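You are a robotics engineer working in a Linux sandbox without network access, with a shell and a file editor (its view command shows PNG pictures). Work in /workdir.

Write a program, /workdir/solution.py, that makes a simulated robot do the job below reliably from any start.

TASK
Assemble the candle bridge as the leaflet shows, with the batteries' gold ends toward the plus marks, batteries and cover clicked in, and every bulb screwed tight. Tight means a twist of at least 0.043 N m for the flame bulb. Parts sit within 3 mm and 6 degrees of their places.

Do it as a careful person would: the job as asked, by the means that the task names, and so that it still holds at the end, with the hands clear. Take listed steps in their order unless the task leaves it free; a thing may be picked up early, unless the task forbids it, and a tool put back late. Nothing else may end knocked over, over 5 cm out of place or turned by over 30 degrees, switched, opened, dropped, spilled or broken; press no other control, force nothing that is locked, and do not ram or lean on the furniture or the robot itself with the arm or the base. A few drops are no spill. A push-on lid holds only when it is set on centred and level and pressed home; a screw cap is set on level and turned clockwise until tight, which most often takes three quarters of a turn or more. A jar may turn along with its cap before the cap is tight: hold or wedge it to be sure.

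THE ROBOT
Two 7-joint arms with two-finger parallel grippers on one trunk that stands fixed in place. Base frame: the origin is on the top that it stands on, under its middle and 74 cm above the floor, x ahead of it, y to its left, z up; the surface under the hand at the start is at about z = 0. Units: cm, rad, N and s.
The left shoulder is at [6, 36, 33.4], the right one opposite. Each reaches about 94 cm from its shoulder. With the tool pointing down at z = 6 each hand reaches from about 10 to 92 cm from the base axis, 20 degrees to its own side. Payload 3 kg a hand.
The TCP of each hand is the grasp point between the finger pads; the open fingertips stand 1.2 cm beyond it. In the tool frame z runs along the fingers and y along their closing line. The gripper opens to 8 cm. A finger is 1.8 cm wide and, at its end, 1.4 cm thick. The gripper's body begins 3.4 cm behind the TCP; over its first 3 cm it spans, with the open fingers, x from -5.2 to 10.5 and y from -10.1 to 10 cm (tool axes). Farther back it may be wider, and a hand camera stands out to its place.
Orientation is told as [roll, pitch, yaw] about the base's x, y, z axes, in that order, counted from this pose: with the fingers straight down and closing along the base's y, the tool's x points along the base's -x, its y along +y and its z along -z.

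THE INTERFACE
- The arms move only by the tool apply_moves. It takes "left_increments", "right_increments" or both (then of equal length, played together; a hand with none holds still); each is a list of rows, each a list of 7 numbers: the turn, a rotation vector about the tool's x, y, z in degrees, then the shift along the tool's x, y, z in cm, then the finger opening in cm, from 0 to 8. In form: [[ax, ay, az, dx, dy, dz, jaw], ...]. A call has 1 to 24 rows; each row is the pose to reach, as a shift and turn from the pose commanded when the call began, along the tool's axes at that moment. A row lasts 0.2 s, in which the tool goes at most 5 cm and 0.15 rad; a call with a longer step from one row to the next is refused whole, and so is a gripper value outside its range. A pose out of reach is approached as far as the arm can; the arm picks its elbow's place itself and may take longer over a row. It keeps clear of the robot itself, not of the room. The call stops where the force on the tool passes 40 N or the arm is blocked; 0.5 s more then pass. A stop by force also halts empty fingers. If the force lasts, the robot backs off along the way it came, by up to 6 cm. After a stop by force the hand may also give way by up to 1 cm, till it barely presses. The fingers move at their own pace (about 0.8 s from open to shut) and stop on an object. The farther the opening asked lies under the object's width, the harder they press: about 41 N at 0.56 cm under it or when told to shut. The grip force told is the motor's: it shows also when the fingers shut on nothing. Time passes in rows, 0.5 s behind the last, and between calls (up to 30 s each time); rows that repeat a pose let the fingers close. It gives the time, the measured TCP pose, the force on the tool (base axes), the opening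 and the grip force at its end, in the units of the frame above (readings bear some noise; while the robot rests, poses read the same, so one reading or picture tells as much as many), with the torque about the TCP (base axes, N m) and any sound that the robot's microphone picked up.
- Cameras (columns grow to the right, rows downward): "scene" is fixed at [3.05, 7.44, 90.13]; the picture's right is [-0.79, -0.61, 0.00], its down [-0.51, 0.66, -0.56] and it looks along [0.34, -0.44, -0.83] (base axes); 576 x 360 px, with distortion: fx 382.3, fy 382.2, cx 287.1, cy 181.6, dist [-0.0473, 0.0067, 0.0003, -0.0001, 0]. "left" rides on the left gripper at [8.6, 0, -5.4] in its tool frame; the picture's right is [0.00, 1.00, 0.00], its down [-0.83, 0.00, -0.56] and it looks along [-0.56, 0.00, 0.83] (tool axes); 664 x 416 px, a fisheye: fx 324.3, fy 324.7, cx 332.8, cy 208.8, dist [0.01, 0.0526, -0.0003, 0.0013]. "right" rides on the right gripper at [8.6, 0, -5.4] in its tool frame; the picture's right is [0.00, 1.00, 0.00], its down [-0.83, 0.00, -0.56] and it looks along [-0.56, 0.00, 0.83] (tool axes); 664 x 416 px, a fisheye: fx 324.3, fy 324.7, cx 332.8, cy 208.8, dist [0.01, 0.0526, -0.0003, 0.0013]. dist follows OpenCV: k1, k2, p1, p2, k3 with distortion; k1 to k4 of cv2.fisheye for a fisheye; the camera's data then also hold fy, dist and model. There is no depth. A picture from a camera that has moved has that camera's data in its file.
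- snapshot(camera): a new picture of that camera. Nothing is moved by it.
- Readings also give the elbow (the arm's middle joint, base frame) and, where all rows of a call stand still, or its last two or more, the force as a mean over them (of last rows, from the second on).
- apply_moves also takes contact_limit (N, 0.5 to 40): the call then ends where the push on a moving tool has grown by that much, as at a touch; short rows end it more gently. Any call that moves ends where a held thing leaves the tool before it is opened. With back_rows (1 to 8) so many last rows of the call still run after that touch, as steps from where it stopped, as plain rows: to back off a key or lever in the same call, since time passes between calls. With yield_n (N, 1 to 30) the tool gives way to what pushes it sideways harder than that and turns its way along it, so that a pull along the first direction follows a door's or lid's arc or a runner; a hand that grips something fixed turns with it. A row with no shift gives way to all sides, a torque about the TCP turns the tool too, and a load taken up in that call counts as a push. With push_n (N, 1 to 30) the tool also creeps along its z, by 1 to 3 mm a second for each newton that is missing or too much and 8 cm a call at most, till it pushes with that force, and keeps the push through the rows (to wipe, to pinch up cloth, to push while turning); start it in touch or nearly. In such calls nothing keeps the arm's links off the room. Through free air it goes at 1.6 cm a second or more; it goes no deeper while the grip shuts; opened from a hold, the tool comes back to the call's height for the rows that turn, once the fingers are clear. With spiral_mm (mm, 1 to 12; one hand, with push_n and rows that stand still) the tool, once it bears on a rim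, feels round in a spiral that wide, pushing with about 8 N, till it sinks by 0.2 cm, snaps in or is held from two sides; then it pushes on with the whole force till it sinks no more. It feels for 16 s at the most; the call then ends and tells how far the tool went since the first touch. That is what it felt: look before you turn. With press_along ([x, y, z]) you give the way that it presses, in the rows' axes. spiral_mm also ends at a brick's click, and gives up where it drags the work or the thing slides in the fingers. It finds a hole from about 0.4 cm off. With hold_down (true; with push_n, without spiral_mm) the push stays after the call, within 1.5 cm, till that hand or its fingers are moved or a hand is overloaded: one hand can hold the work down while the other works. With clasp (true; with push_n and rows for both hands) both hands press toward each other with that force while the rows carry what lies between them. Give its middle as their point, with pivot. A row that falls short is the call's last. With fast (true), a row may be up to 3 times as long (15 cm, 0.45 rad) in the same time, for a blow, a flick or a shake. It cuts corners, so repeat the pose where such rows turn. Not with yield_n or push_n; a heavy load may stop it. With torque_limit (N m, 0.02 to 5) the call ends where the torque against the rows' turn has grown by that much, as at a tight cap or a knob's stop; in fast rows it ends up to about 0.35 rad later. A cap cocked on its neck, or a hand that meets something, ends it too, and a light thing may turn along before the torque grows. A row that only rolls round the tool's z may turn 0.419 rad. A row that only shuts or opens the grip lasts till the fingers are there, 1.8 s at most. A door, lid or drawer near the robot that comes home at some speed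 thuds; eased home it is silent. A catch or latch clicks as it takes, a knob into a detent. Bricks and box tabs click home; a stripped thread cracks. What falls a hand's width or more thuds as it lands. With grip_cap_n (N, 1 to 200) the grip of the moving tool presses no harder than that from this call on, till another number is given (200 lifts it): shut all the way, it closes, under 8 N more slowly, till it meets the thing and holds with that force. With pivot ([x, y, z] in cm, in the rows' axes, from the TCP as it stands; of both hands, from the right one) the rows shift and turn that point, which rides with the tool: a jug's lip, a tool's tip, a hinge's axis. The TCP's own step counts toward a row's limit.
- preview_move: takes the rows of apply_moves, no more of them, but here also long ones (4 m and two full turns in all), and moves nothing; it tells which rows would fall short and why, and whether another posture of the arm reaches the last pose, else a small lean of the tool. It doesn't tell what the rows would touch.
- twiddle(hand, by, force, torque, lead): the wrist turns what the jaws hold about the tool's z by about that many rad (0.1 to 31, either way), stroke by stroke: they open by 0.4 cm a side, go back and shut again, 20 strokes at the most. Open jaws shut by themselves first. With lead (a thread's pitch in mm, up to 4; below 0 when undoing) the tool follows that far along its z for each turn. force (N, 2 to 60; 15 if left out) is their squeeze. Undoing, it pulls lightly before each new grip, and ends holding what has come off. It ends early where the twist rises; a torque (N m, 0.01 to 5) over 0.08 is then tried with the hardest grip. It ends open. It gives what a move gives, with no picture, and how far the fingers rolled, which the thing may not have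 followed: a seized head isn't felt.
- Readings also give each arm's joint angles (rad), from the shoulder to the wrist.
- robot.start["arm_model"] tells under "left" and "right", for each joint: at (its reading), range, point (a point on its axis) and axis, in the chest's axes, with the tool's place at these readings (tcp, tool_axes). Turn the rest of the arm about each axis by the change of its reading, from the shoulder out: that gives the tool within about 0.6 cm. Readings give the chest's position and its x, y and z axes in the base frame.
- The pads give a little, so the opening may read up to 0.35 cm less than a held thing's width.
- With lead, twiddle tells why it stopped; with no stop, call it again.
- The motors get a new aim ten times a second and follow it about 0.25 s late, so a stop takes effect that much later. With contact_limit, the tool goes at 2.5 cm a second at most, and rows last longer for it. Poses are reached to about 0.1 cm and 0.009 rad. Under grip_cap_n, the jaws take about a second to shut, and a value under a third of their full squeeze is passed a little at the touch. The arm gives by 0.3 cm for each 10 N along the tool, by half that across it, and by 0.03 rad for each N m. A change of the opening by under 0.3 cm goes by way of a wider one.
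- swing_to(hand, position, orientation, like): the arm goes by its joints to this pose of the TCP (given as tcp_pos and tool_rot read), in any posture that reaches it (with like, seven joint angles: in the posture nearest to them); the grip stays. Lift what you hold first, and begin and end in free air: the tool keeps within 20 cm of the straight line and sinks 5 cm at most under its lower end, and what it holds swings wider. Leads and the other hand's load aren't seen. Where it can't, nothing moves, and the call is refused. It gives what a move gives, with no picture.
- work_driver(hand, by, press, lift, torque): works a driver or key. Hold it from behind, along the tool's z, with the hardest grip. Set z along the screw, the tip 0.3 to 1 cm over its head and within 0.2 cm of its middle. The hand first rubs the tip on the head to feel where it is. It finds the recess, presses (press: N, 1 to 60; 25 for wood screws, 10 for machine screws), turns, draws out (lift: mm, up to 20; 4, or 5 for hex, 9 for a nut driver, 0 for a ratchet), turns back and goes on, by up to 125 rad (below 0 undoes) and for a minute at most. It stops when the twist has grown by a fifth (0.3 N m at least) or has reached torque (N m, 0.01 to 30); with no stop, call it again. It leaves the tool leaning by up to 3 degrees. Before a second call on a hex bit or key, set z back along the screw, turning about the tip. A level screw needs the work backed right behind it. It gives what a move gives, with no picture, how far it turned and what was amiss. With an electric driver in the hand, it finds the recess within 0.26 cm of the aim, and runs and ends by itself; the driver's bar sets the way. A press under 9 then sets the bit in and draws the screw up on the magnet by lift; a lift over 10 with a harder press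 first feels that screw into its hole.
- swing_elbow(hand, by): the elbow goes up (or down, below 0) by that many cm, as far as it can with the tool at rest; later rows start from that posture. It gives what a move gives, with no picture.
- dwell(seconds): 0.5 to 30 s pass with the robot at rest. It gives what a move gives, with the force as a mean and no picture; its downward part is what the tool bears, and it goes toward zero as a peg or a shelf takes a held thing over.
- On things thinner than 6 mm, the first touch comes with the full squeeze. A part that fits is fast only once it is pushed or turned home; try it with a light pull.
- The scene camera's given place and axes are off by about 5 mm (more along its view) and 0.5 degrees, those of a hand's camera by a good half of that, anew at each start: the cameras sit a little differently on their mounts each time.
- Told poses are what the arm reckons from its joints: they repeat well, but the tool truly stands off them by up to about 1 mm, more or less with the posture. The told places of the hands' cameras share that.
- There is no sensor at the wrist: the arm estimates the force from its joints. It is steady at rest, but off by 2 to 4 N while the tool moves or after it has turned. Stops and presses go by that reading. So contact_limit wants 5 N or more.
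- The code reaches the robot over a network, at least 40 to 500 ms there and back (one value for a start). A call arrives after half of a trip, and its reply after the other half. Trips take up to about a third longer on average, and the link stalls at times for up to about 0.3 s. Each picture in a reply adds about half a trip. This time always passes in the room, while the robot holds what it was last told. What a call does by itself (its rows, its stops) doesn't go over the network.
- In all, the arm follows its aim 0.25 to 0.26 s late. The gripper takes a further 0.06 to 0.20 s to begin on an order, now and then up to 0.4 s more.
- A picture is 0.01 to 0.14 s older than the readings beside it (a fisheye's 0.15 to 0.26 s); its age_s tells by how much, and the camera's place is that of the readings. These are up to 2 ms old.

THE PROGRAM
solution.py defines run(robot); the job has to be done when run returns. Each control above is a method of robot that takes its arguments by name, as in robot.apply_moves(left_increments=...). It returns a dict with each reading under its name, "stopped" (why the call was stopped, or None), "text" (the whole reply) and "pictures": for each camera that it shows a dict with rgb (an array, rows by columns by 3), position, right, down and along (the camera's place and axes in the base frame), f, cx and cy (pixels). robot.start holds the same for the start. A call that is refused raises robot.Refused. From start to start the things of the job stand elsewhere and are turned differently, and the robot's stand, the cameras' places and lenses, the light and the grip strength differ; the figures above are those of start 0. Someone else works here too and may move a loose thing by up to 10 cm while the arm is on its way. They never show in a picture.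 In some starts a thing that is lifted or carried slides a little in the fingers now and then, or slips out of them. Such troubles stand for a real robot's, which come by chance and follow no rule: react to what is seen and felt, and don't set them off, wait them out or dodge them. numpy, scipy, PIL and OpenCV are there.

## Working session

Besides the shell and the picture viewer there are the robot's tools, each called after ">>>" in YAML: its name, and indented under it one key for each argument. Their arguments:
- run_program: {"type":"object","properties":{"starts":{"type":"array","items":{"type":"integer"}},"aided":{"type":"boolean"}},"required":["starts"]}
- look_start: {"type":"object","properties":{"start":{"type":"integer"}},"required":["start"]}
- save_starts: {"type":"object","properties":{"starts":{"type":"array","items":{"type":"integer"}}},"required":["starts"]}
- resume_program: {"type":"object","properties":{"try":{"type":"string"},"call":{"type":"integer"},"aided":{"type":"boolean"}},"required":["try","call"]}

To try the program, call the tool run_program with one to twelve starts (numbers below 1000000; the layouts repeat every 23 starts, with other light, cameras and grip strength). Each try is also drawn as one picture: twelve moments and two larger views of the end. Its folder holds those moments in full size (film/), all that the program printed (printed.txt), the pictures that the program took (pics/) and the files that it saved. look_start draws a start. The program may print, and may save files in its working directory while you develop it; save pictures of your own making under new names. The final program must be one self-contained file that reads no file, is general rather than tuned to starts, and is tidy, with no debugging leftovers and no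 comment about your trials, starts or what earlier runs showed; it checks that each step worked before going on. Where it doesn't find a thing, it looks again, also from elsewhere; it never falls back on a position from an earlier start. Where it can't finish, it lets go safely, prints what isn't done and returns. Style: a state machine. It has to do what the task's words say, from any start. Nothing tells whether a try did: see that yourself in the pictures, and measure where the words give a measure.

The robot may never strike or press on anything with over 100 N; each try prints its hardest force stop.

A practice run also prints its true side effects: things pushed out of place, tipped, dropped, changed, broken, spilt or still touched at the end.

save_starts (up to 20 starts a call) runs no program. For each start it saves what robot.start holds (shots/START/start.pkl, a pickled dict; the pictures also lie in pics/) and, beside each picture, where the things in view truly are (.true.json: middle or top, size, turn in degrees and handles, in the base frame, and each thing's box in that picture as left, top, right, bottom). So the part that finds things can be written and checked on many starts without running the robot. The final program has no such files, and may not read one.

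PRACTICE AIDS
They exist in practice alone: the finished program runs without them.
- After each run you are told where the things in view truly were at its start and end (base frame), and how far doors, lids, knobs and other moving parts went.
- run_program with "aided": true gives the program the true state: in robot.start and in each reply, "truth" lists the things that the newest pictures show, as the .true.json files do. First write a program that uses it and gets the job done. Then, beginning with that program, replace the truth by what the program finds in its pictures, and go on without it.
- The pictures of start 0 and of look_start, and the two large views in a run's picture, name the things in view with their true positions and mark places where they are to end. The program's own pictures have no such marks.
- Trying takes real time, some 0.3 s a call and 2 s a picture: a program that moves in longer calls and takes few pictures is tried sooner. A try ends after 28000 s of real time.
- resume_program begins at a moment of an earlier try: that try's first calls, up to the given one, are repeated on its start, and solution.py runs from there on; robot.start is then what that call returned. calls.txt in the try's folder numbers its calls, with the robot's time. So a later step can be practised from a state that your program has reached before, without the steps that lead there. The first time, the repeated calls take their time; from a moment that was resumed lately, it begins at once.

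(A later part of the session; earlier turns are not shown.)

```bash
cd /workdir; cat src/g_scene.py src/h_plan.py
```

```text
# ---------------------------------------------------------------- the scene

# What the hands keep away from: the space under the leaflet, the wall, and the next workplace to the left.
BEHIND_LEAFLET = Kind("leaflet", [box((0, 20), (-21, 21), (-1, 29.7), spacing=30)])
SURROUNDINGS = Kind("surroundings", [box((36, 60), (-150, 150), (0, 150), spacing=90),
                                     box((-17, 17), (45, 110), (0, 3), spacing=90),
                                     box((-17, 17), (52, 110), (0, 16), spacing=90),
                                     box((16, 36), (50, 110), (0, 27), spacing=90)])
BASES = {"left": vec(6, 36), "right": vec(6, -36)}
OTHER_BASE = {"left": BASES["right"], "right": BASES["left"]}


class Seat:
    """Where a part is to end, in the bridge's frame. From `entry` above that the part meets the bridge,
    and `drops` are the heights above it at which the part may be let go, the best first."""

    def __init__(self, kind, place, entry, drops):
        self.kind, self.entry, self.drops = kind, entry, drops
        self.pose = Pose(vec(*place), LYING if kind is BATTERY else np.eye(3))
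        self.name = f"{kind.name} at {place[0]:+.0f} cm"
        self.filled = self.fast = self.done = False


def leaflet_steps():
    """The seats in the leaflet's order; the outer posts come first, which leaves the hand most room."""
    return [*(Seat(BATTERY, (x, BOX_Y, 2.6), 1.7, (0.95, 1.85)) for x in (-2.8, 2.8)),
            Seat(COVER, (0, BOX_Y, 2.75), 2.7, (2.5, 3.1)),
            *(Seat(RING, (x, y, top - POST_LENGTH + 0.55), 7.0, (3.6, 4.6, 5.6)) for x, y, top in POSTS),
            *(Seat(SLEEVE, (x, y, top - POST_LENGTH + 4.0), 5.9, (0.6, 2.0, 3.6)) for x, y, top in POSTS),
            *(Seat(BULB, (x, y, top + 1.6), 1.0, (0.6,)) for x, y, top in POSTS)]


class Scene:
    """What is known of the things on the table."""

    def __init__(self, bridge, mat, leaflet):
        self.bridge, self.mat, self.leaflet = bridge, mat, leaflet
        self.keep_out = [Thing(BEHIND_LEAFLET, leaflet.pose), Thing(SURROUNDINGS, mat.pose)]
        self.seats = leaflet_steps()
        self.loose = []
        self.clutter = Clutter()
        self.stale = True

    def take_stock(self, views, held):
        """Finds the loose parts that are still needed, besides the one that is held, and the clutter."""
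        self.loose = []
        for kind in (COVER, SLEEVE, BATTERY, BULB, RING):
            count = sum(seat.kind is kind and not seat.filled for seat in self.seats) - bool(held and held.kind is kind)
            if count:
                self.loose += find(kind, count, views, self.things(), self.on_workplace, 0.12)
        self.clutter.update(views, self.things())
        self.stale = False

    def part_at(self, seat):
        return Thing(seat.kind, self.bridge.pose.times(seat.pose))

    def things(self, *but):
        """All that may hide something or be in the way, but for the given things and seats."""
        seated = [self.part_at(seat) for seat in self.seats if seat.filled and seat not in but]
        return [thing for thing in (self.bridge, self.leaflet, *seated, *self.loose) if thing not in but]

    def on_workplace(self, places):
        local = self.mat.pose.local(places)[..., :2]
        return np.all((local > (-46, -54)) & (local < (36, 45)), -1)

    def distance(self, points, but=None, within=2.0):
        """How far the points lie from everything on the table, and from the scene camera's pole."""
        flat = points.reshape(-1, 3)
        x, y, z = np.ascontiguousarray(flat.T)
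        gaps = np.minimum(self.clutter.distance(flat, but.foot if isinstance(but, Thing) else 0), np.hypot(x, y) - 3)
        for thing in (*self.things(but, self.leaflet), *self.keep_out):
            corners = thing.pose.apply(thing.kind.corners)
            low, high = corners.min(0) - within, corners.max(0) + within
            near = np.flatnonzero((x > low[0]) & (x < high[0]) & (y > low[1]) & (y < high[1]) & (z < high[2]))
            if len(near):
                gaps[near] = np.minimum(gaps[near], thing.distance(flat[near], within))
        return np.minimum(gaps, within).reshape(points.shape[:-1])

    def clearance(self, points, but=None):
        """The least room that each row of points of a hand has, also from the table and the arms' bases."""
        z = points[..., 2]
        columns = [norm(points[..., :2] - base) - np.interp(z, (14, 16, 40, 50), (10, 8, 8, 0)) for base in BASES.values()]
        pole, table = norm(points[..., :2]) - 5.3, np.where(z < 0.1, -1, z + 0.8)
        return np.min([self.distance(points, but), *columns, pole, table], 0).min(-1)

    def lying_on(self, part):
        """The loose parts that would be taken along if this one were lifted."""
        lifted = [Thing(part.kind, part.pose.raised(by)) for by in (0.8, 2.0)]
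        return [other for other in self.loose if other is not part and norm(other.pose.p - part.pose.p) < 10
                and any(overlap(thing, other) > 0.25 for thing in lifted)]

    def in_the_way(self, part):
        """The loose parts that lie on this one, else those close by, the nearest first."""
        near = [other for other in self.loose if other is not part and norm(other.pose.p - part.pose.p) < 11]
        return self.lying_on(part) or sorted(near, key=lambda other: norm(other.pose.p - part.pose.p))

    def free_spots(self, part, count=8):
        """Bare places near the part that both hands reach, the best first."""
        points = FLOOR[::5, ::5][self.on_workplace(FLOOR[::5, ::5])]
        floor, above = (self.distance(points + z * UP, within=11) for z in (0.5, 6))
        radii = np.array([norm(points[:, :2] - base) for base in BASES.values()])
        cost = (0.15 * np.maximum(np.abs(radii - 53) - 20, 0).sum(0) - 0.4 * np.minimum(floor, 6) - 0.2 * above
                + 0.01 * norm(points - part.pose.p) + np.where((floor > part.kind.radius + 0.5) & (points[:, 0] > 12), 0, np.inf))
        spots = []
        while len(spots) < count and np.isfinite(cost.min()):
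            spots.append(points[cost.argmin()])
            cost[norm(points - spots[-1]) < 7] = np.inf
        return spots


# ---------------------------------------------------------------- grips

LEANS = np.radians([0, 15, -15, 30, -30, 45, -45, 60, -60, 75, -75, 90, -90])
YAWS = np.radians(np.arange(0, 360, 15))
GAP = 1.0      # by so much the fingers stand wider than a part that they come to or leave
STROKE = 1.2   # rad by which the wrist turns a bulb at a time


class Grip(namedtuple("Grip", "pose width cost aside askew", defaults=[0.0, 0.0])):
    """The tool in the part's frame, the width that the fingers close on, and how little the grip is liked. Where
    room is short, the hand comes down `aside` from there or `askew`, and the closing fingers draw the part square."""

    @property
    def opening(self):
        return self.width + GAP + 2 * abs(self.aside)


def grip_at(point, axes, on_pad, width, cost=0.0):
    """The grip that lays a point (x, z) of the pads on a point of the part."""
    return Grip(Pose(vec(*point) - axes @ vec(on_pad[0], 0, on_pad[1]), axes), width, cost)


def side_grips(along, width, cost=0.0):
    """Grips across a round part: with the pads' middle, or with their end where the table is near."""
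    return [*(grip_at((0, 0, along), tool_axes(0, lean), (0, 0.3), width, cost) for lean in LEANS[:9]),
            *(grip_at((0, 0, along), tool_axes(0, lean), (0.25 * np.sign(lean), 0.75), width, cost + 0.1) for lean in LEANS[5:])]


GRIPS = {
    BATTERY: [*(grip_at((0, 0, 0), turn(vec(1, 0, 0), side * np.pi / 2), (0, 0.85), 4.95) for side in (1, -1)),
              *side_grips(0, 2.5, 0.5)],
    COVER: [*(grip_at((3.1, 0, 0.95), tool_axes(yaw), (0, 0.9), 4.0) for yaw in (0, np.pi)),
            *(grip_at((x, 0, 0.4), tool_axes(0, lean), (0, 0.3), 4.0, 0.5 + 0.1 * abs(x))
              for x in (0, 4.5, -4.5) for lean in LEANS[[0, 3, 4, 5]])],
    RING: [grip_at((0, 0, 0.25 * abs(lean)), tool_axes(0, lean), (np.clip(-1.2 * lean, -0.55, 0.55), 0.85), 3.8, abs(lean))
           for lean in LEANS[:7]],
    SLEEVE: [*side_grips(1.9, 2.2), *side_grips(0.6, 2.2, 0.3)],
    BULB: [grip_at((0, 0, -0.1), TOOL_DOWN, (0, 0.3), 1.95), *side_grips(-0.1, 1.95, 1.5)[1:]],
}
for flat, askew in ((RING, 0), (BATTERY, 0), (COVER, 0), (COVER, 0.3)):
    GRIPS[flat] += [grip._replace(cost=grip.cost + 1.5 + 3 * askew, aside=side, askew=side * askew)
                    for grip in GRIPS[flat] if grip.width > 3 and not grip.aside for side in (1, -1)]


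def alike(kind, pose, spins=24):
    """All the poses in which a part would lie as it does in this one."""
    if not kind.is_round:
        return [pose, pose.rolled(np.pi)]
    poses = []
    for z in (pose.R[:, 2], -pose.R[:, 2])[:1 + (kind in (RING, SLEEVE))]:
        y = unit(cross(z, UP if abs(z[2]) < 0.7 else vec(1, 0, 0)))
        poses += [Pose(pose.p, R) for R in np.column_stack([cross(y, z), y, z]) @ turn(UP, np.arange(spins) * 2 * np.pi / spins)]
    return poses


# ---------------------------------------------------------------- planning

class Trouble(Exception):
    """A step did not go as it should, or can't be done."""


# A hand's pose at its work, the pose from which it goes straight there, the one it goes on to, and a posture.
Stance = namedtuple("Stance", "cost hand pose before after q")
Transfer = namedtuple("Transfer", "cost part grip pick place goals seat", defaults=[None])


def tilt_cost(R):
    tilt = np.arccos(np.clip(-R[..., 2, 2], -1, 1))
    return np.where(tilt < 1.6, 1.5 * tilt ** 2, np.inf)


def crowding(clearance, wanted):
    return np.where(clearance > 0.05, 2 * np.maximum(1 - clearance / wanted, 0) ** 2, np.inf)


def placed(points, p, R):
    """The points of a hand at each of its poses."""
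    return points @ np.swapaxes(R, 1, 2) + p[:, None]


def pick_choices(part, grip, spins):
    tool = grip.pose.times(Pose(vec(0, grip.aside, 0), turn(vec(1, 0, 0), grip.askew)))
    tools = [pose.times(tool) for pose in alike(part.kind, part.pose, spins)]
    return [(0.0, tool, tool.backed(4), tool.raised(2)) for tool in tools]


def place_choices(kind, goals, grip):
    """`goals` lists (cost, pose of the part, height from which it comes down)."""
    stroke = STROKE * (grip.pose is GRIPS[BULB][0].pose)
    return [(cost, tool, tool.raised(height), tool.rolled(stroke)) for cost, goal, height in goals
            for tool in (pose.times(grip.pose) for pose in alike(kind, goal))]


def spot_goals(kind, spot):
    """The ways to lay a part down at a spot on the table."""
    goals = []
    for axes in [LYING] if kind is BATTERY else stances(kind):
        place = spot + (0.05 - (kind.corners @ axes[2]).min()) * UP
        yaws = np.arange(4) * np.pi / 4 if axes is LYING or kind is COVER else [0.0]
        goals += [(0.0, Pose(place, turn(UP, yaw) @ axes), 4.0) for yaw in yaws]
    return goals


class Planner:
    """Chooses grips, stances and routes that the arms reach and that keep clear of the scene."""

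    def __init__(self, scene, arms):
        self.scene, self.arms = scene, arms
        self.shunned = []

    def is_shunned(self, stance):
        return any(stance.hand == other.hand and norm(stance.pose.p - other.pose.p) < 0.5
                   and np.trace(stance.pose.R.T @ other.pose.R) > 2.96 for other in self.shunned)

    def arm_room(self, hand, q):
        middles, radii = self.arms[hand].balls(q)
        gaps = [self.scene.distance(middles, within=10), middles[..., 2], norm(middles[..., :2] - OTHER_BASE[hand]) - 13]
        return (np.min(gaps, 0) - radii).min(-1)

    def stances(self, choices, opening, but=None, hands=HANDS):
        """The workable ones among choices of (cost, pose, before, after), for any of the hands, the best first."""
        p, R = stacked([choice[1] for choice in choices])
        costs = tilt_cost(R) + [choice[0] for choice in choices]
        for points, wanted in ((PALM_POINTS[:60], 0.05), (finger_points(opening), 0.8), (PALM_POINTS, 1.5)):
            left = np.flatnonzero(np.isfinite(costs))
            costs[left] += crowding(self.scene.clearance(placed(points, p[left], R[left]), but), wanted)
        left, found = np.flatnonzero(np.isfinite(costs)), []
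        for hand in hands if len(left) else ():
            q, strain = self.arms[hand].easiest(p[left], R[left])
            totals = (costs[left] + strain + crowding(self.arm_room(hand, q), 2.0)
                      + crowding(norm(p[left, :2] - OTHER_BASE[hand]) - 19, 11))
            found += [Stance(total, hand, *choices[i][1:], posture) for i, total, posture in zip(left, totals, q) if total < np.inf]
        return sorted(found, key=lambda stance: stance.cost)

    def along(self, hand, q, *poses):
        """The posture in which the arm ends if it goes straight through the poses from q; None if it can't."""
        steps = line(poses)
        track, through = self.arms[hand].follow(q, steps)
        palms = placed(PALM_POINTS, *stacked(steps))
        if through and min(self.scene.clearance(palms).min(), self.arm_room(hand, track).min()) > 0:
            return track[-1]

    def best(self, stances):
        """The best of the stances from which the arm gets on to its poses before and after, in some posture;
        it is better still if it gets on farther straight."""
        chosen, least = None, np.inf
        for stance in itertools.filterfalse(self.is_shunned, stances):
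            arm, way_in = self.arms[stance.hand], unit(stance.before.p - stance.pose.p)
            if stance.cost > least:
                break
            for q in itertools.chain([stance.q], arm.others(stance.pose)):
                cost = stance.cost + arm.strain(q) - arm.strain(stance.q)
                if cost < least and all(self.reaches(stance, q, end) for end in (stance.before, stance.after)):
                    cost += 1.0 * (not self.reaches(stance, q, stance.before.shifted(5 * way_in)))
                    if cost < least:
                        chosen, least = stance._replace(q=q, cost=cost), cost - 0.2
        return chosen

    def reaches(self, stance, q, pose):
        return self.along(stance.hand, q, stance.pose, pose) is not None

    def transfer(self, parts, goals, hands=HANDS, spins=24):
        """The best way for one hand to take one of the parts to one of the goals, or None."""
        kind = parts[0].kind
        grips = GRIPS[kind]

        def least_tilt(poses):
            axes = np.array([pose.R for one in poses for pose in alike(kind, one)])
            return np.array([tilt_cost(axes @ grip.pose.R).min() for grip in grips])

        @functools.cache
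        def options(number, part):
            grip = grips[number]
            if part:
                return self.stances(pick_choices(part, grip, spins), grip.opening, part, hands)
            return self.stances(place_choices(kind, goals, grip), grip.width + GAP, None, hands)

        @functools.cache
        def best(number, part, hand):
            return self.best(stance for stance in options(number, part) if stance.hand == hand)

        placing = least_tilt([goal for _, goal, _ in goals]) + [grip.cost for grip in grips]
        bounds = [(bound, number, part) for part in parts for number, bound in enumerate(placing + least_tilt([part.pose]))]
        chosen, least = None, np.inf
        for (bound, number, part), hand in itertools.product(sorted(bounds, key=lambda entry: entry[0]), hands):
            if bound < least and options(number, None):
                costs = [min((s.cost for s in options(number, at) if s.hand == hand), default=np.inf) for at in (part, None)]
                if grips[number].cost + sum(costs) < least and best(number, part, hand) and best(number, None, hand):
                    pick, place = best(number, part, hand), best(number, None, hand)
                    cost = grips[number].cost + pick.cost + place.cost
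                    if cost < least:
                        chosen, least = Transfer(cost, part, grips[number], pick, place, goals), cost - 0.2
        return chosen

    def seat_goals(self, seat):
        pose = self.scene.part_at(seat).pose
        return [(0.25 * rank, pose.raised(drop), max(seat.entry - drop, 0) + 1) for rank, drop in enumerate(seat.drops)]

    def set_aside(self, part, onward):
        """A transfer of the part to a free spot, from which it can go on to the goals `onward`, if there are any."""
        if not any(self.best(self.stances(pick_choices(part, grip, 72), grip.opening, part)) for grip in GRIPS[part.kind]):
            return None
        for spot in self.scene.free_spots(part):
            goals = spot_goals(part.kind, spot)
            transfer = self.transfer([part], goals) or self.transfer([part], goals, spins=72)
            if transfer:
                before, part.pose = part.pose, transfer.place.pose.times(transfer.grip.pose.inverse())
                goes_on = not onward or self.transfer([part], onward)
                part.pose = before
                if goes_on:
                    return transfer

    def next_transfer(self, seat):
        """The transfer that fills the seat, else one that prepares that, else None."""
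        parts = [part for part in self.scene.loose if part.kind is seat.kind]
        free = [part for part in parts if not self.scene.lying_on(part)]
        goals = self.seat_goals(seat)
        direct = free and self.transfer(free, goals)
        if not (direct and (direct.cost < 7 or direct.part.set_aside)):
            near = {other: None for part in parts for other in self.scene.in_the_way(part) if not direct}
            for part in (*free, *near):
                transfer = part.set_aside < 2 and self.set_aside(part, part in free and goals)
                if transfer:
                    return transfer
        return direct and direct._replace(seat=seat)

    def placing(self, transfer, held):
        """The stance in which a held part is let go as planned, or else at a free spot; what it is laid on;
        and its pose there."""
        grip = transfer.grip
        distance, angle = grip.pose.gap(held.pose.inverse())
        if distance > 0.3 or angle > 0.06:
            grip = grip._replace(pose=held.pose.inverse())
        planned = (self.seat_goals(transfer.seat), self.scene.bridge) if transfer.seat else (transfer.goals, self.scene.mat)
        spots = ((spot_goals(held.kind, spot), self.scene.mat) for spot in self.scene.free_spots(transfer.part))
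        for goals, support in (planned, *spots):
            stance = self.best(self.stances(place_choices(held.kind, goals, grip), grip.width + GAP, None, [transfer.pick.hand]))
            if stance:
                return stance, support, support.pose.inverse().times(stance.pose.times(grip.pose.inverse()))
        raise Trouble(f"no place for the {held.kind.name}")

    def over(self, seat, height, leans, opening, lead_in, stroke=0.0):
        """The best stance with the lowest edge of the fingertips so high over the middle of a seated part."""
        point = self.scene.part_at(seat).pose.raised(height).p
        yaws = heading(self.scene.bridge.pose.R[:, 0]) + YAWS
        tools = [grip_at(point, tool_axes(yaw, lean), (0.9 * np.sign(lean), 1.2), 0).pose for yaw in yaws for lean in leans]
        stance = self.best(self.stances([(0, tool, tool.raised(lead_in), tool.rolled(stroke)) for tool in tools], opening, seat))
        if not stance:
            self.shunned.clear()
            raise Trouble(f"no hand gets to the {seat.name}")
        return stance


class Route:
    """Finds postures through which an arm swings from one posture to another, with some points of its hand clear."""

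    def __init__(self, planner, hand, start, goal, points):
        self.planner, self.hand, self.arm, self.points = planner, hand, planner.arms[hand], points
        self.ends = np.array([start, goal])
        self.random = np.random.default_rng(len(planner.shunned))

    def rooms(self, q):
        """The room of the hand, of the arm, and over parts that may have come to stand anywhere."""
        points = placed(self.points, *self.arm.joints(q)[2:])
        shoulders = np.min([norm(points - arm.shoulder).min(1) for arm in self.planner.arms.values()], 0) - 12
        arm = np.minimum(self.planner.arm_room(self.hand, q), shoulders) + 1
        return np.stack([self.planner.scene.clearance(points), arm, points[..., 2].min(1) - 6], 1)

    def no_tighter(self, postures, q):
        """Which of the postures leave as much room as q does, or enough."""
        rooms = self.rooms(np.vstack([q, postures]))
        return (rooms[1:] > np.minimum(rooms[0], 1.2) - 0.1).all(1) & np.isfinite(self.arm.strain(postures, 0.02)), rooms[1:]

    def passable(self, a, b, gain):
        """A swing may be tight only near ends that are; it has to gain so much room for each cm away from them."""
        count = max(norm(self.arm.pose(a).p - self.arm.pose(b).p) / 1.5, np.abs(a - b).max() / 0.1) + 3
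        for way in (np.linspace(a, b, int(count / 4) + 3), np.linspace(a, b, int(count))):
            places, rooms = self.arm.joints(way)[2], self.rooms(way)
            eased = rooms[[0, -1]] - 0.15 + gain * norm(places[:, None] - places[[0, -1]])[..., None]
            if (rooms < np.minimum(1.8, eased.min(1))).any():
                return False
        return True

    def rise(self, q):
        """Steps straight up."""
        pose = self.arm.pose(q)
        track = self.arm.follow(q, line([pose, pose.at_height(max(30, pose.p[2]))], 4.0))[0]
        return track[self.no_tighter(track, q)[0]]

    def climb(self, q):
        """Short steps by the joints toward the open space ahead of the shoulder."""
        chain = [q]
        for _ in range(18):
            here = chain[-1]
            tries = here + self.random.normal(size=(200, 7)) * self.random.uniform(0.02, 0.2, (200, 1))
            places = self.arm.joints(tries)[2]
            offsets = places - self.arm.shoulder
            cost = (np.abs(offsets[:, 2]) + 0.4 * np.abs(norm(offsets[:, :2]) - 42) + 0.1 * np.abs(offsets[:, 1])
                    + 3 * self.arm.strain(tries) + 2 * norm(tries - self.ends.mean(0))
                    + 3 * np.maximum(norm(places - self.arm.pose(here).p) - 4, 0))
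            best = cost.argsort()[:50:2]
            free, rooms = self.no_tighter(tries[best], q)
            ranked = tries[best[free][np.argsort(cost[best[free]] - 2 * rooms[free, 0])]]
            chain += itertools.islice((there for there in ranked if self.passable(here, there, 0)), 1)
        return chain[1:]

    def cut_short(self, q, chain):
        """The chain of postures after q without those that can be left out; None if it is barred."""
        for number in reversed(range(len(chain))):
            if self.passable(q, chain[number], 0.15 if number else 0):
                rest = self.cut_short(chain[number], chain[number + 1:]) if number + 1 < len(chain) else []
                return None if rest is None else [chain[number], *rest]

    def find(self):
        start, goal = self.ends
        for ascent in (self.rise, self.climb, self.climb, self.climb):
            up, down = [start, *ascent(start)], [goal, *ascent(goal)]
            route = self.cut_short(start, [*up[1:], *self.rise((up[-1] + down[-1]) / 2)[-1:], *down[::-1]])
            if route:
                return route
```

```bash
cd /workdir; cat src/i_hand.py; cat dev/dbg.py dev/lg.sh dev/mk.sh dev/lib.py dev/ed.py
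```

```text
# ---------------------------------------------------------------- the robot

SQUEEZE = {BATTERY: 25, COVER: 25, RING: 20, SLEEVE: 20, BULB: 15}   # N
TIGHT = 0.06   # N m, with a margin over the twist that is asked for
PITCH = 1.5    # mm, of the bulbs' thread


class Refusal(Trouble):
    """The robot did not take a call."""


class Link:
    """Passes calls on to the robot; keeps its newest readings and what its microphone has heard."""

    def __init__(self, robot):
        self.robot, self.readings, self.heard = robot, dict(robot.start), ""

    def call(self, control, **arguments):
        try:
            reply = getattr(self.robot, control)(**arguments)
        except self.robot.Refused as refusal:
            raise Refusal(f"{control} was refused: {refusal}") from None
        self.readings.update(reply)
        self.heard += "".join(row for row in reply["text"].splitlines() if row.startswith("heard"))
        return reply


class Hand:
    """One arm with its gripper and camera."""

    def __init__(self, link, name):
        self.link, self.name, self.jaw = link, name, 8.0
        self.held = None   # the part in the fingers, in the tool's frame
        start = link.readings
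        self.arm = Arm(start["arm_model"][name], Pose(vec(*start["chest position"]), np.array(start["chest axes"]).T))
        self.camera = Camera(start["pictures"][name], self.pose)

    def reading(self, key):
        return np.array(self.link.readings[f"{self.name}_{key}"], float)

    @property
    def pose(self):
        return Pose(self.reading("tcp_pos"), Rotation.from_euler("xyz", self.reading("tool_rot")).as_matrix() @ TOOL_DOWN)

    @property
    def q(self):
        return self.reading("joint angles")

    @property
    def opening(self):
        return float(self.reading("opening"))

    def play(self, poses, **options):
        """Plays the poses as rows, till a touch or the end of the arm's reach."""
        for first in range(0, len(poses), 24):
            steps = [self.pose.inverse().times(pose) for pose in poses[first:first + 24]]
            rows = [[*np.degrees(to_rotvec(step.R)).tolist(), *step.p.tolist(), self.jaw] for step in steps]
            reply = self.link.call("apply_moves", **{f"{self.name}_increments": rows}, **options)
            if reply["stopped"] and "as was asked" not in reply["stopped"]:
                raise Trouble(reply["stopped"])
            if reply["stopped"] or "out of reach" in reply["text"]:
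                break

    def move(self, pose, swivel=0.13):
        self.play(line([self.pose, pose], 2.5, swivel))
        distance, angle = self.pose.gap(pose)
        if distance > 0.5 or angle > 0.06:
            raise Trouble("a pose is out of reach")

    def feel(self, pose, force, step=0.5):
        """Goes toward the pose till it meets something; tells by how much it fell short."""
        self.play(line([self.pose, pose], step), contact_limit=force)
        return self.pose.gap(pose)[0]

    def set_jaw(self, opening, **options):
        self.jaw = min(float(opening), 8.0)
        self.play([self.pose] * 2, **options)

    def swing(self, q, pose=None, splits=4):
        """Goes by the joints to a posture. A swing that bows far off its straight line or is refused is halved;
        the shortest go by rows."""
        goal, middle = pose or self.arm.pose(q), (self.q + q) / 2
        way = self.arm.joints(np.linspace(self.q, q, 12))[2]
        if norm(way - np.linspace(way[0], way[-1], 12)).max() < 9 and way[[0, -1], 2].min() - way[:, 2].min() < 3:
            angles = Rotation.from_matrix(goal.R @ TOOL_DOWN).as_euler("xyz")
            with contextlib.suppress(Refusal):
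                reply = self.link.call("swing_to", hand=self.name, position=goal.p.tolist(), orientation=angles.tolist(),
                                       like=q.tolist())
                if reply["stopped"]:
                    raise Trouble(reply["stopped"])
                return
        if splits and np.abs(q - middle).max() > 0.1:
            self.swing(middle, None, splits - 1)
            self.swing(q, pose, splits - 1)
        else:
            self.move(goal)

    def look(self):
        self.link.call("dwell", seconds=0.5)
        rgb = self.link.call("snapshot", camera=self.name)["pictures"][self.name]["rgb"]
        return View(rgb, self.camera, self.pose, self.opening, self.held)

    def twist(self):
        """One stroke of turning a bulb clockwise; tells how far the fingers rolled, and whether it was tight."""
        reply = self.link.call("twiddle", hand=self.name, by=STROKE, force=SQUEEZE[BULB], torque=TIGHT, lead=PITCH)
        self.jaw = self.opening
        tight = "torque asked for" in (reply["stopped"] or "")
        return reply["fingers rolled"], tight


# ==== dev hook ====
import pickle,time,traceback
class D: n=0; truth=[]; f=open('dbg.txt','w',buffering=1); looks=[]; state=''; job=None; pics=0; t0=time.process_time()
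def say(*a): print(*a,file=D.f)
def r2(v,n=2): return np.round(np.asarray(v,float),n).tolist()
_call=Link.call
def call(s,control,**a):
    D.n+=1
    try: r=_call(s,control,**a)
    except Trouble as e: D.n-=1; say(f' {control} REFUSED',str(e)[20:70],r2(a.get('position',0),1),r2(a.get('like',0))); raise
    h=a.get('hand') or a.get('camera') or ('left' if 'left_increments' in a else 'right' if 'right_increments' in a else D.job.hand.name)
    if control=='snapshot': D.truth=r.get('truth') or []; D.pics+=1; say(f' #{D.n} snap {len(D.looks)}',[l for l in r['text'].split('\n') if 'heard' in l] or '')
    else:
        ex=[l[:110] for l in r['text'].split('\n') if not l.startswith(('left_','right_','chest','clock','left joints','right joints','stops so','stopped in','strokes'))]
        if control!='dwell' or ex: say(f" #{D.n} {control[:5]}{'*'*('contact_limit' in a)} {h[0]} t={r['clock']:.0f} p={r[h+'_tcp_pos']} r={r2(r[h+'_tool_rot'])} F={r[h+'_contact_force']} o={r[h+'_opening']} g={r[h+'_gripper_force']}",r2(r[h+'_joint angles'],1) if control=='swing_to' else '',ex or '')
    return r
Link.call=call
_look=Hand.look
def look(s):
    v=_look(s); J=D.job
    D.looks.append(dict(n=D.n,state=D.state,hand=s.name,tool=tuple(v.tool),opening=v.opening,truth=D.truth,mount=tuple(s.camera.mount),held=s.held and (s.held.kind.name,tuple(s.held.pose)),seat=J.seat and J.scene.seats.index(J.seat),world=world_of(J)))
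    return v
Hand.look=look
def world_of(J):
    S=J.scene
    return S and dict(bridge=tuple(S.bridge.pose),mat=tuple(S.mat.pose),leaflet=tuple(S.leaflet.pose),loose=[(p.kind.name,tuple(p.pose),p.set_aside) for p in S.loose],seats=[(x.filled,x.fast,x.done) for x in S.seats])
TN={'battery':'battery','cover':'battery cover','drip ring':'drip ring','sleeve':'candle sleeve','bulb':'flame bulb','bridge':'candle bridge'}
def err(kind,pose):
    p=pose.raised(7.4).p if kind is BRIDGE else pose.p
    T=[t for t in D.truth if t['name']==TN[kind.name]]
    if not T: return ''
    t=min(T,key=lambda t:norm(vec(*t['centre'])-p)); return f"err={r2(p-t['centre'])} tilt={t['tilt']}"+(f" yaw={np.degrees(heading(pose.R[:,0])):.1f}/{t['yaw']}" if kind is BRIDGE else '')
_shows=Job.shows
def shows(s,views,thing,*but):
    e=evidence(thing,views,s.scene.things(thing,*but)) or 0
    say(f'   {thing.kind.name} ev={e:.2f} p={r2(thing.pose.p)} ax={r2(thing.axis)}',err(thing.kind,thing.pose),('off='+str(r2(thing.pose.p-s.scene.part_at(but[0]).pose.p))) if but else ''); return _shows(s,views,thing,*but)
Job.shows=shows
_agree=agreement
def agreement(thing,views,others):
    a=_agree(thing,views,others); say(f'   bridge agree={a:.2f} p={r2(thing.pose.p)}',err(thing.kind,thing.pose)); return a
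_held=Job.locate_held
def held(s,view):
    _held(s,view); g=s.transfer.grip.pose.inverse(); v=View(view.rgb,view.camera,Pose(np.zeros(3),np.eye(3)),view.opening)
    say(f'   held d={r2(s.held.pose.p-g.p)} rot={r2(to_rotvec(s.held.pose.R@g.R.T))} ev={evidence(s.held,[v],[]) or 0:.2f}',err(s.held.kind,view.tool.times(s.held.pose)))
Job.locate_held=held
_step=Job.step
def step(s,state):
    D.job=s; D.state=state.name; say(f"{state.name} {s.seat.name if s.seat else ''} cpu={time.process_time()-D.t0:.0f}")
    if state.name=='CHOOSE':
        S=s.scene; pickle.dump(dict(world=world_of(s),cams={h:(vars(x.camera)|dict(told=tuple(x.camera.told),mount=tuple(x.camera.mount))) for h,x in s.hands.items()},cov=S.clutter.covered,start={k:v for k,v in s.link.robot.start.items() if k!='pictures'},jaw={h:x.jaw for h,x in s.hands.items()},hand=s.hand.name,middle=s.middle),open(f'ck{D.n}.pkl','wb'))
    try: r=_step(s,state)
    except Trouble as e: say('  TROUBLE',e); raise
    except Exception: say(traceback.format_exc()); raise
    finally: pickle.dump(D.looks,open('looks.pkl','wb'))
    if state.name=='CHOOSE' and r.name=='LOOK':
        t=s.transfer; say(f"   {t.pick.hand} cost={t.cost:.1f} {t.part.kind.name} at {r2(t.part.pose.p,1)} grip={[g is t.grip for g in GRIPS[t.part.kind]].index(True)} {'seat' if t.seat else 'ASIDE'}")
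    if state.name=='CHOOSE' and D.stop and s.seat and s.scene.seats.index(s.seat)>=D.stop: return State.FINISH
    return r
Job.step=step
D.stop=0
#!/bin/bash
# lg.sh RUN 'start-regex' [nlines] [width] : log from the first match on, surveys shortened
awk -v pat="$2" '$0~pat{f=1} f' /workdir/runs/$1/dbg.txt | awk '/^SURVEY/{s=1;print;next} /^[A-Z]/{s=0} {if(!s||$0!~/^ #/)print}' | sed 's/ g=[0-9.]*//; s/, /,/g; s/ cpu=.*//' | cut -c1-${4:-150} | head -${3:-60}
#!/bin/bash
cd /workdir; cat src/a_head.py src/b_kin.py src/c_shapes.py src/c2_hand.py src/[d-z]_*.py > solution.py
if [ "$1" != final ]; then cat dev/dbg.py >> solution.py; [ -n "$1" ] && echo "$1" >> solution.py; fi; python3 -m py_compile solution.py && wc -l solution.py
import sys,glob,pickle,time,json; sys.path.insert(0,'/workdir/dev')
for f in sorted(glob.glob('/workdir/src/*.py'),key=lambda f:f.split('/')[-1].replace('_','0')): exec(compile(open(f).read(),f,'exec'))
from mont import mont
from showlog import logpath
from tr import alltruth
np.set_printoptions(precision=3,suppress=True,linewidth=170)
def toolpose(r,h): return Pose(vec(*r[h+'_tcp_pos']),Rotation.from_euler('xyz',r[h+'_tool_rot']).as_matrix()@TOOL_DOWN)
def views(path,cams=None,tint=True):
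    L=pickle.load(open(path,'rb')); cams={} if cams is None else cams; V=[]
    for l in L:
        h=l['cam']; t=toolpose(l['reply'],h)
        if h not in cams: cams[h]=Camera(l['pic'],t)
        v=View(l['pic']['rgb'],cams[h],t,l['reply'][h+'_opening']); v.hand=h; v.tag=l.get('tag',''); V.append(v)
        if tint: cams[h].tints.append(table_tint(v.rgb))
    return V,cams
def draw(v,things,sc=2,others=(),crop=None,gam=.7):
    im=cv2.resize((255*(v.rgb[:,:,::-1]/255.)**gam).astype(np.uint8),None,fx=sc,fy=sc,interpolation=cv2.INTER_CUBIC)
    for t in things:
        f=t if isinstance(t,Trace) else trace(v,t,[o for o in others if o is not t],3)
        if not f: continue
        pl,st=f.match(np.zeros(len(f.points)),1.)
        for p,e,s in zip(f.pixels,pl,st): cv2.circle(im,tuple(np.round(((p+.5)*sc-.5)*8).astype(int).tolist()),8,(0,255,0) if abs(e)<.6 and s>.15 else (0,0,255),-1,cv2.LINE_AA,3)
    if crop: im=im[crop[1]*sc:crop[3]*sc,crop[0]*sc:crop[2]*sc]
    return im
def survey(s):
    V,cams=views(logpath(s)); m,b=pickle.load(open(f'/workdir/dev/cal{s}.pkl','rb'))
    for h in cams: cams[h].mount=Pose(*m[h])
    return V,cams,Thing(BRIDGE,Pose(*b))
def zoom(v,things,centre,r=40,size=360,others=()):
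    c=np.clip(v.project(centre),r,(664-r,416-r)).astype(int); sc=max(2,round(size/2/r))
    return cv2.resize(draw(v,things,sc,others,crop=(c[0]-r,c[1]-r,c[0]+r,c[1]+r)),(size,size),interpolation=cv2.INTER_AREA)
KINDS={k.name:k for k in (COVER,BATTERY,SLEEVE,RING,BULB)}
def world(s):
    m,l,P,cov=pickle.load(open(f'/workdir/dev/world{s}.pkl','rb'))
    return Thing(MAT,Pose(*m)),Thing(LEAFLET,Pose(*l)),[Thing(KINDS[k],Pose(*p)) for k,p in P],cov
def ck(run,n=None):
    fs=sorted(glob.glob(f'/workdir/runs/{run}/ck*.pkl'),key=lambda f:int(f.split('ck')[-1][:-4]))
    return pickle.load(open(fs[-1] if n is None else [f for f in fs if int(f.split('ck')[-1][:-4])<=n][-1],'rb'))
def scene_from(w,cov=None):
    S=Scene(Thing(BRIDGE,Pose(*w['bridge'])),Thing(MAT,Pose(*w['mat'])),Thing(LEAFLET,Pose(*w['leaflet']))); S.stale=False
    for k,p,a in w['loose']: S.loose.append(Thing(KINDS[k],Pose(*p))); S.loose[-1].set_aside=a
    for x,f in zip(S.seats,w['seats']): x.filled,x.fast,x.done=f
    if cov:
        S.clutter.covered=cov
        for c in cov: S.clutter.gaps[c]=CELL*(ndimage.distance_transform_edt(~cov[c])-ndimage.distance_transform_edt(cov[c]))
    return S
def looks(run):
    L=pickle.load(open(f'/workdir/runs/{run}/looks.pkl','rb')); c=ck(run); cams={}
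    for h,d in c['cams'].items(): cams[h]=object.__new__(Camera); vars(cams[h]).update(d,told=Pose(*d['told']),mount=Pose(*d['mount']))
    fs=[f for f in sorted(glob.glob(f'/workdir/runs/{run}/pics/*.png')) if not f.split('/')[-1].startswith('000')]
    def view(i):
        l=L[i]; v=View(cv2.imread(fs[i])[:,:,::-1].copy(),cams[l['hand']],Pose(*l['tool']),l['opening'],l['held'] and Thing(KINDS[l['held'][0]],Pose(*l['held'][1]))); v.log=l; return v
    return L,view
def planner_from(run,n=None):
    c=ck(run,n); d=c['start']; S=scene_from(c['world'],c['cov']); ch=Pose(np.array(d['chest position']),np.array(d['chest axes']).T)
    return S,Planner(S,{h:Arm(d['arm_model'][h],ch) for h in HANDS})
def sub(p,*pairs):
    p='/workdir/src/'+p; s=open(p).read()
    for a,b in pairs:
        assert s.count(a)==1,(p,s.count(a),a); s=s.replace(a,b)
    open(p,'w').write(s)
def between(p,a,b,new):
    p='/workdir/src/'+p; s=open(p).read(); i=s.index(a); j=s.index(b,i) if b else len(s)
    open(p,'w').write(s[:i]+new+s[j:])
```

```bash
cd /workdir; dev/lg.sh 021_start9 '^PICK cover' 70 170
```

```text
PICK cover at +0 cm
 #114 apply* l t=188 p=[12.82,-14.88,3.41] r=[0.0,0.0,-0.7] F=[0.2,1.9,-1.7] o=4.96  
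 #115 apply l t=190 p=[12.82,-14.87,3.4] r=[0.0,0.0,-0.7] F=[0.2,1.9,-1.1] o=3.97  
 #116 apply l t=192 p=[12.73,-14.8,9.42] r=[0.0,-0.0,-0.7] F=[0.0,0.1,-1.6] o=3.97  
 #118 snap 24 
   held d=[-0.01,-0.01,0.04] rot=[0.0,-0.0,0.0] ev=0.79 
CARRY cover at +0 cm
 #119 swing l t=196 p=[36.85,-13.13,30.06] r=[0.0,0.0,-1.54] F=[1.0,-1.0,-1.1] o=3.97 [0.9,0.1,0.1,2.0,-0.0,1.0,-0.5] 
 #120 swing l t=198 p=[36.82,-13.12,13.68] r=[0.0,0.0,-1.55] F=[1.5,-0.2,-0.6] o=3.97 [0.8,0.4,0.2,2.1,-0.1,0.7,-0.5] 
ALIGN cover at +0 cm
 #122 snap 25 
   held d=[-0.03,0.0,0.04] rot=[0.0,-0.0,0.0] ev=0.71 
   bridge agree=0.59 p=[33.08,-10.16,-0.01] err=[-0.02,-0.06,-0.01] tilt=0 yaw=91.4/92.0
 #123 apply l t=200 p=[36.75,-13.18,8.8] r=[0.0,0.0,-1.55] F=[0.8,-1.4,-1.3] o=3.97  
 #125 snap 26 
   held d=[-0.05,0.0,0.04] rot=[0.0,-0.0,0.0] ev=0.69 
   bridge agree=0.55 p=[33.06,-10.16,-0.02] err=[-0.04,-0.06,-0.02] tilt=0 yaw=91.4/92.0
 #126 apply l t=203 p=[36.74,-13.15,8.65] r=[0.0,0.0,-1.55] F=[1.5,0.9,-1.3] o=3.97  
INSERT cover at +0 cm
 #127 apply* l t=205 p=[36.72,-13.17,7.71] r=[0.0,0.0,-1.55] F=[-0.6,-1.4,-0.4] o=3.97  
RELEASE cover at +0 cm
 #128 apply l t=206 p=[36.73,-13.16,7.72] r=[0.0,0.0,-1.54] F=[-1.3,-2.8,-0.4] o=4.97  
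 #129 apply l t=207 p=[36.7,-13.11,14.74] r=[0.0,0.0,-1.54] F=[-0.1,-1.9,0.0] o=4.97  
CHECK cover at +0 cm
 #131 snap 27 
   bridge agree=0.71 p=[33.02,-10.21,-0.05] err=[-0.08,-0.11,-0.05] tilt=0 yaw=91.5/92.0
   cover ev=-0.01 p=[36.74,-10.13,3.14] ax=[0.02,0.01,1.0]  off=[0.12,-0.02,0.44]
   cover ev=-0.00 p=[36.78,-10.14,3.25] ax=[0.0,-0.0,1.0]  
CHOOSE cover at +0 cm
SURVEY cover at +0 cm
   bridge agree=0.69 p=[33.1,-10.27,0.15] err=[-0.0,-0.17,0.15] tilt=0 yaw=91.5/92.0
CHOOSE cover at +0 cm
SURVEY cover at +0 cm
   bridge agree=0.66 p=[33.03,-10.26,0.14] err=[-0.07,-0.16,0.14] tilt=0 yaw=91.4/92.0
CHOOSE cover at +0 cm
SURVEY cover at +0 cm
   bridge agree=0.68 p=[33.1,-10.26,0.19] err=[-0.0,-0.16,0.19] tilt=0 yaw=91.3/92.0
CHOOSE cover at +0 cm
SURVEY cover at +0 cm
   bridge agree=0.65 p=[33.08,-10.24,0.17] err=[-0.02,-0.14,0.17] tilt=0 yaw=91.5/92.0
CHOOSE cover at +0 cm
SURVEY cover at +0 cm
   bridge agree=0.66 p=[33.07,-10.25,0.14] err=[-0.03,-0.15,0.14] tilt=0 yaw=91.5/92.0
CHOOSE cover at +0 cm
SURVEY cover at +0 cm
   bridge agree=0.71 p=[33.1,-10.24,0.17] err=[-0.0,-0.14,0.17] tilt=0 yaw=91.5/92.0
CHOOSE cover at +0 cm
SURVEY cover at +0 cm
   bridge agree=0.69 p=[33.06,-10.24,0.16] err=[-0.04,-0.14,0.16] tilt=0 yaw=91.4/92.0
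CHOOSE cover at +0 cm
SURVEY cover at +0 cm
FINISH cover at +0 cm
 #323 swing r t=551 p=[46.87,-41.85,41.68] r=[-0.01,0.29,-0.18] F=[-5.6,-4.5,0.8] o=6.03 [-0.3,-0.3,0.2,2.1,0.0,1.6,-0.0] 
 #324 swing r t=554 p=[21.03,-74.98,42.04] r=[0.0,0.0,-1.0] F=[-8.4,-5.9,-0.8] o=6.03 [-1.0,-0.5,-0.1,2.3,-0.1,1.3,-0.1] 
```

```bash
cd /workdir; grep -n "left the tool" runs/021_start1/dbg.txt | cut -c1-200; awk '/left the tool/{print NR; exit}' runs/021_start1/dbg.txt; cat src/b_kin.py src/f_table.py
```

```text
287: #226 swing l t=307 p=[43.23, -4.89, 12.39] r=[0.0, 0.0, -0.65] F=[1.2, -1.2, -0.8] o=1.02 g=0.0 [0.7, 0.3, 0.1, 2.2, -0.1, 0.6, 0.2] ['stopped (left hand): the held thing left the tool; the comma
288:  TROUBLE stopped (left hand): the held thing left the tool; the commanded pose is now the measured one
287


# ---------------------------------------------------------------- arm kinematics

def angle_about(axis, a, b):
    """The turn about an axis that takes the direction of a to that of b."""
    return np.arctan2(dot(cross(a, b), axis), dot(a, b) - dot(a, axis) * dot(b, axis))


def two_turns(first, second, a, b, sign):
    """Angles for which turn(first) @ turn(second) takes a to b; the two axes are at right angles."""
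    normal = cross(first, second)
    along_first, along_second = dot(b, first), dot(a, second)
    rest = dot(a, a) - along_first ** 2 - along_second ** 2
    middle = (along_first[..., None] * first + along_second[..., None] * second
              + sign * np.sqrt(np.maximum(rest, 0))[..., None] * normal)
    return angle_about(first, middle, b), angle_about(second, a, middle), rest >= 0


def rotate(R, v):
    return np.einsum("...ij,...j->...i", R, v)


class Arm:
    """Forward and inverse kinematics of one arm, from the model that the robot tells."""

    def __init__(self, model, chest):
        self.at = np.array(model["at"])
        self.low, self.high = np.array(model["range"]).T
        self.points = chest.apply(model["point"])
        self.axes = unit(np.array(model["axis"]) @ chest.R.T)
        u, _, vt = np.linalg.svd(chest.R @ np.array(model["tool_axes"]).T)
        self.tool = Pose(chest.apply(model["tcp"]), u @ vt)
        self.shoulder = self.points[0]

    def joints(self, q):
        """Places and axes of the seven joints, and the tool's place and axes, for postures q."""
        R = np.broadcast_to(np.eye(3), q.shape[:-1] + (3, 3))
        t = np.zeros(q.shape[:-1] + (3,))
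        places, axes = [], []
        for i in range(7):
            places.append(rotate(R, self.points[i]) + t)
            axes.append(rotate(R, self.axes[i]))
            R = R @ turn(self.axes[i], q[..., i] - self.at[i])
            t = places[-1] - rotate(R, self.points[i])
        return np.stack(places, -2), np.stack(axes, -2), rotate(R, self.tool.p) + t, R @ self.tool.R

    def postures(self, p, R, last):
        """Postures [4 branches, ..., 7] that give the tool pose (p, R) with the last joint at `last`,
        and which of them exist."""
        w, c, shoulder, wrist = self.axes, self.points, self.shoulder, self.points[4]
        whole = R @ self.tool.R.T
        forearm = whole @ turn(w[6], self.at[6] - last)
        reach = p + rotate(whole, c[6] - self.tool.p) + rotate(forearm, wrist - c[6]) - shoulder
        a, b = wrist - c[3], shoulder - c[3]
        cosine = (a @ a + b @ b - dot(reach, reach)) / (2 * norm(a) * norm(b))
        folded = angle_about(w[3], a, b)
        d4 = folded - np.sign(folded) * np.arccos(np.clip(cosine, -1, 1))
        back = -rotate(np.swapaxes(forearm, -1, -2), reach)
        bent = rotate(turn(w[3], -d4), b) - a
        found, valid = [], []
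        for wrist_sign in (1, -1):
            d5, d6, exists = two_turns(w[4], w[5], back, bent, wrist_sign)
            upper = forearm @ turn(w[5], -d6) @ turn(w[4], -d5) @ turn(w[3], -d4)
            for shoulder_sign in (1, -1):
                d1, d2, _ = two_turns(w[0], w[1], np.broadcast_to(w[2], reach.shape), rotate(upper, w[2]), shoulder_sign)
                d3 = angle_about(w[2], w[1], rotate(turn(w[1], -d2) @ turn(w[0], -d1) @ upper, w[1]))
                q = self.at + np.stack([d1, d2, d3, d4, d5, d6, np.broadcast_to(last - self.at[6], d1.shape)], -1)
                middle = (self.low + self.high) / 2
                q = middle + wrap(q - middle)
                found.append(q)
                valid.append(exists & (np.abs(cosine) < 1))
        return np.array(found), np.array(valid)

    def strain(self, q, least=0.04):
        """How awkward the postures are; endless for those at a joint's end or with the elbow straight."""
        margin = np.minimum(np.minimum(q - self.low, self.high - q).min(-1), q[..., 3] - 0.55)
        cost = q ** 2 @ vec(0.03, 0, 0.25, 0, 0.25, 0, 0) + 6 * np.maximum(0.4 - margin, 0) ** 2
        return np.where(margin > least, cost, np.inf)

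    def choices(self, p, R):
        """Postures [pose, choice, 7] for the poses, and their strain."""
        q, exists = self.postures(p[:, None], R[:, None], np.linspace(self.low[6], self.high[6], 60)[1:-1])
        return np.hstack(q), np.hstack(np.where(exists, self.strain(q), np.inf))

    def easiest(self, p, R):
        q, strain = self.choices(p, R)
        return q[np.arange(len(p)), strain.argmin(1)], strain.min(1)

    def others(self, pose, count=4):
        """Yields the next easiest postures for a pose that differ clearly from the easiest and from each other."""
        (q,), (strain,) = self.choices(*stacked([pose]))
        for _ in range(count):
            strain[norm(q - q[strain.argmin()]) < 0.6] = np.inf
            if np.isfinite(strain.min()):
                yield q[strain.argmin()]

    def pose(self, q):
        return Pose(*self.joints(q)[2:])

    def follow(self, q, poses):
        """The postures that the arm takes along the poses, moving its joints as little as it can,
        and whether it gets through."""
        track, misses = [], []
        for pose in poses:
            for _ in range(2):
                places, axes, p, R = self.joints(q)
                gains = np.hstack([cross(axes, p - places) / 30, axes])
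                error = np.hstack([(pose.p - p) / 30, cross(R.T, pose.R.T).sum(0) / 2])
                q = q + gains @ np.linalg.solve(gains.T @ gains + 1e-4 * np.eye(6), error)
            track.append(q)
            misses.append(norm(error))
        return np.array(track), max(misses) < 0.03 and np.isfinite(self.strain(np.array(track))).all()

    def balls(self, q):
        """Middles and radii of balls that fill the arm from the elbow to the hand."""
        places, axes, p, R = self.joints(q)
        elbow, wrist, bulge = places[..., 3, :], places[..., 4, :], 6 * axes[..., 5, :]
        middles = [elbow, (elbow + wrist) / 2, wrist, wrist + bulge, wrist - bulge, p - 15 * R[..., 2], p - 22 * R[..., 2]]
        return np.stack(middles, -2), vec(8, 7, 6, 5, 5, 4.8, 5)



# ---------------------------------------------------------------- the table

CELL = 0.4
FLOOR = np.stack(np.meshgrid(np.arange(-12, 80, CELL), np.arange(-110, 110, CELL), [0.0], indexing="ij"), -1)[:, :, 0]
MAT = Kind("mat", [box((-17, 17), (-36, 36), (-0.02, 0), "mat", 2.0)])
LEAFLET = Kind("leaflet", [box((0, 0.1), (-21, 21), (0, 29.7), "white", 1.0)])


def find_mat(views):
    """The green mat, which lies square to the robot."""
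    points = FLOOR[::2, ::2]
    green = sum(view.colour_at("mat", points) * view.colour_at("open", points) for view in views)
    seen = sum(view.colour_at("open", points) for view in views)
    filled = ndimage.uniform_filter(green / (seen + 0.1), np.rint(np.ptp(MAT.corners[:, :2], axis=0) / (2 * CELL)).astype(int))
    mat = Thing(MAT, Pose(points[np.unravel_index(filled.argmax(), filled.shape)], np.eye(3)))
    fit(mat, views, (1.5, 1.5, 0, 0, 0, 0.01), span=30)
    return mat


def find_leaflet(views, mat):
    """The leaflet, which leans back from the far edge of the mat."""
    tries = [Thing(LEAFLET, mat.pose.times(Pose(vec(16.7, y, 0.9), turn(vec(0, 1, 0), 0.545)))) for y in np.arange(-6, 6.1, 1.2)]
    for leaflet in tries:
        fit(leaflet, views, (0.4, 0.5, 0.01, 0, 0.003, 0.02), span=12)
    return max(tries, key=lambda leaflet: evidence(leaflet, views, ()) or 0)


class Clutter:
    """Where the table bears low things that have no model here, such as racks and trays."""

    HEIGHTS = {"things": 1.3, "dark wood": 2.1}

    def __init__(self):
        self.covered = {colour: np.zeros(FLOOR.shape[:2], bool) for colour in self.HEIGHTS}
        self.gaps = {}

    def update(self, views, others):
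        """A cell is bare if any view shows it so; it takes two views to call it covered."""
        points = FLOOR.reshape(-1, 3)
        counts, shares = np.zeros(len(points)), np.ones((len(self.HEIGHTS), len(points)))
        for view in views:
            cells = np.flatnonzero(norm(points - view.pose.p) < 1.6 * view.pose.p[2])
            cells = cells[view.shows(points[cells], others, 0.25)]
            counts[cells] += 1
            for row, (colour, height) in zip(shares, self.HEIGHTS.items()):
                samples = [view.colour_at(colour, points[cells] + z * UP) for z in (0.1, 0.6 * height)]
                row[cells] = np.minimum(row[cells], np.minimum(*samples))
        for row, colour in zip(shares, self.HEIGHTS):
            covered = (row > 0.4) & ((counts > 1) | self.covered[colour].ravel())
            self.covered[colour] = ndimage.binary_opening(covered.reshape(FLOOR.shape[:2]), np.ones((2, 2)))
            self.gaps[colour] = CELL * (ndimage.distance_transform_edt(~self.covered[colour])
                                        - ndimage.distance_transform_edt(self.covered[colour]))

    def distance(self, points, above):
        """How far the points lie from the clutter that is higher than `above`; its middle may bear pegs."""
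        cells = np.clip(np.rint((points[..., :2] - FLOOR[0, 0, :2]) / CELL).astype(int), 0, np.array(FLOOR.shape[:2]) - 1)
        gaps = {colour: gaps[cells[..., 0], cells[..., 1]] for colour, gaps in self.gaps.items()}
        layers = [(gaps[colour], height) for colour, height in self.HEIGHTS.items() if height > above + 0.6]
        if above < 0.4:
            layers.append((gaps["things"] + 1.4, 3.0))
        return np.min([points[..., 2] + 9, *(np.maximum(gap, points[..., 2] - height) for gap, height in layers)], 0)
```

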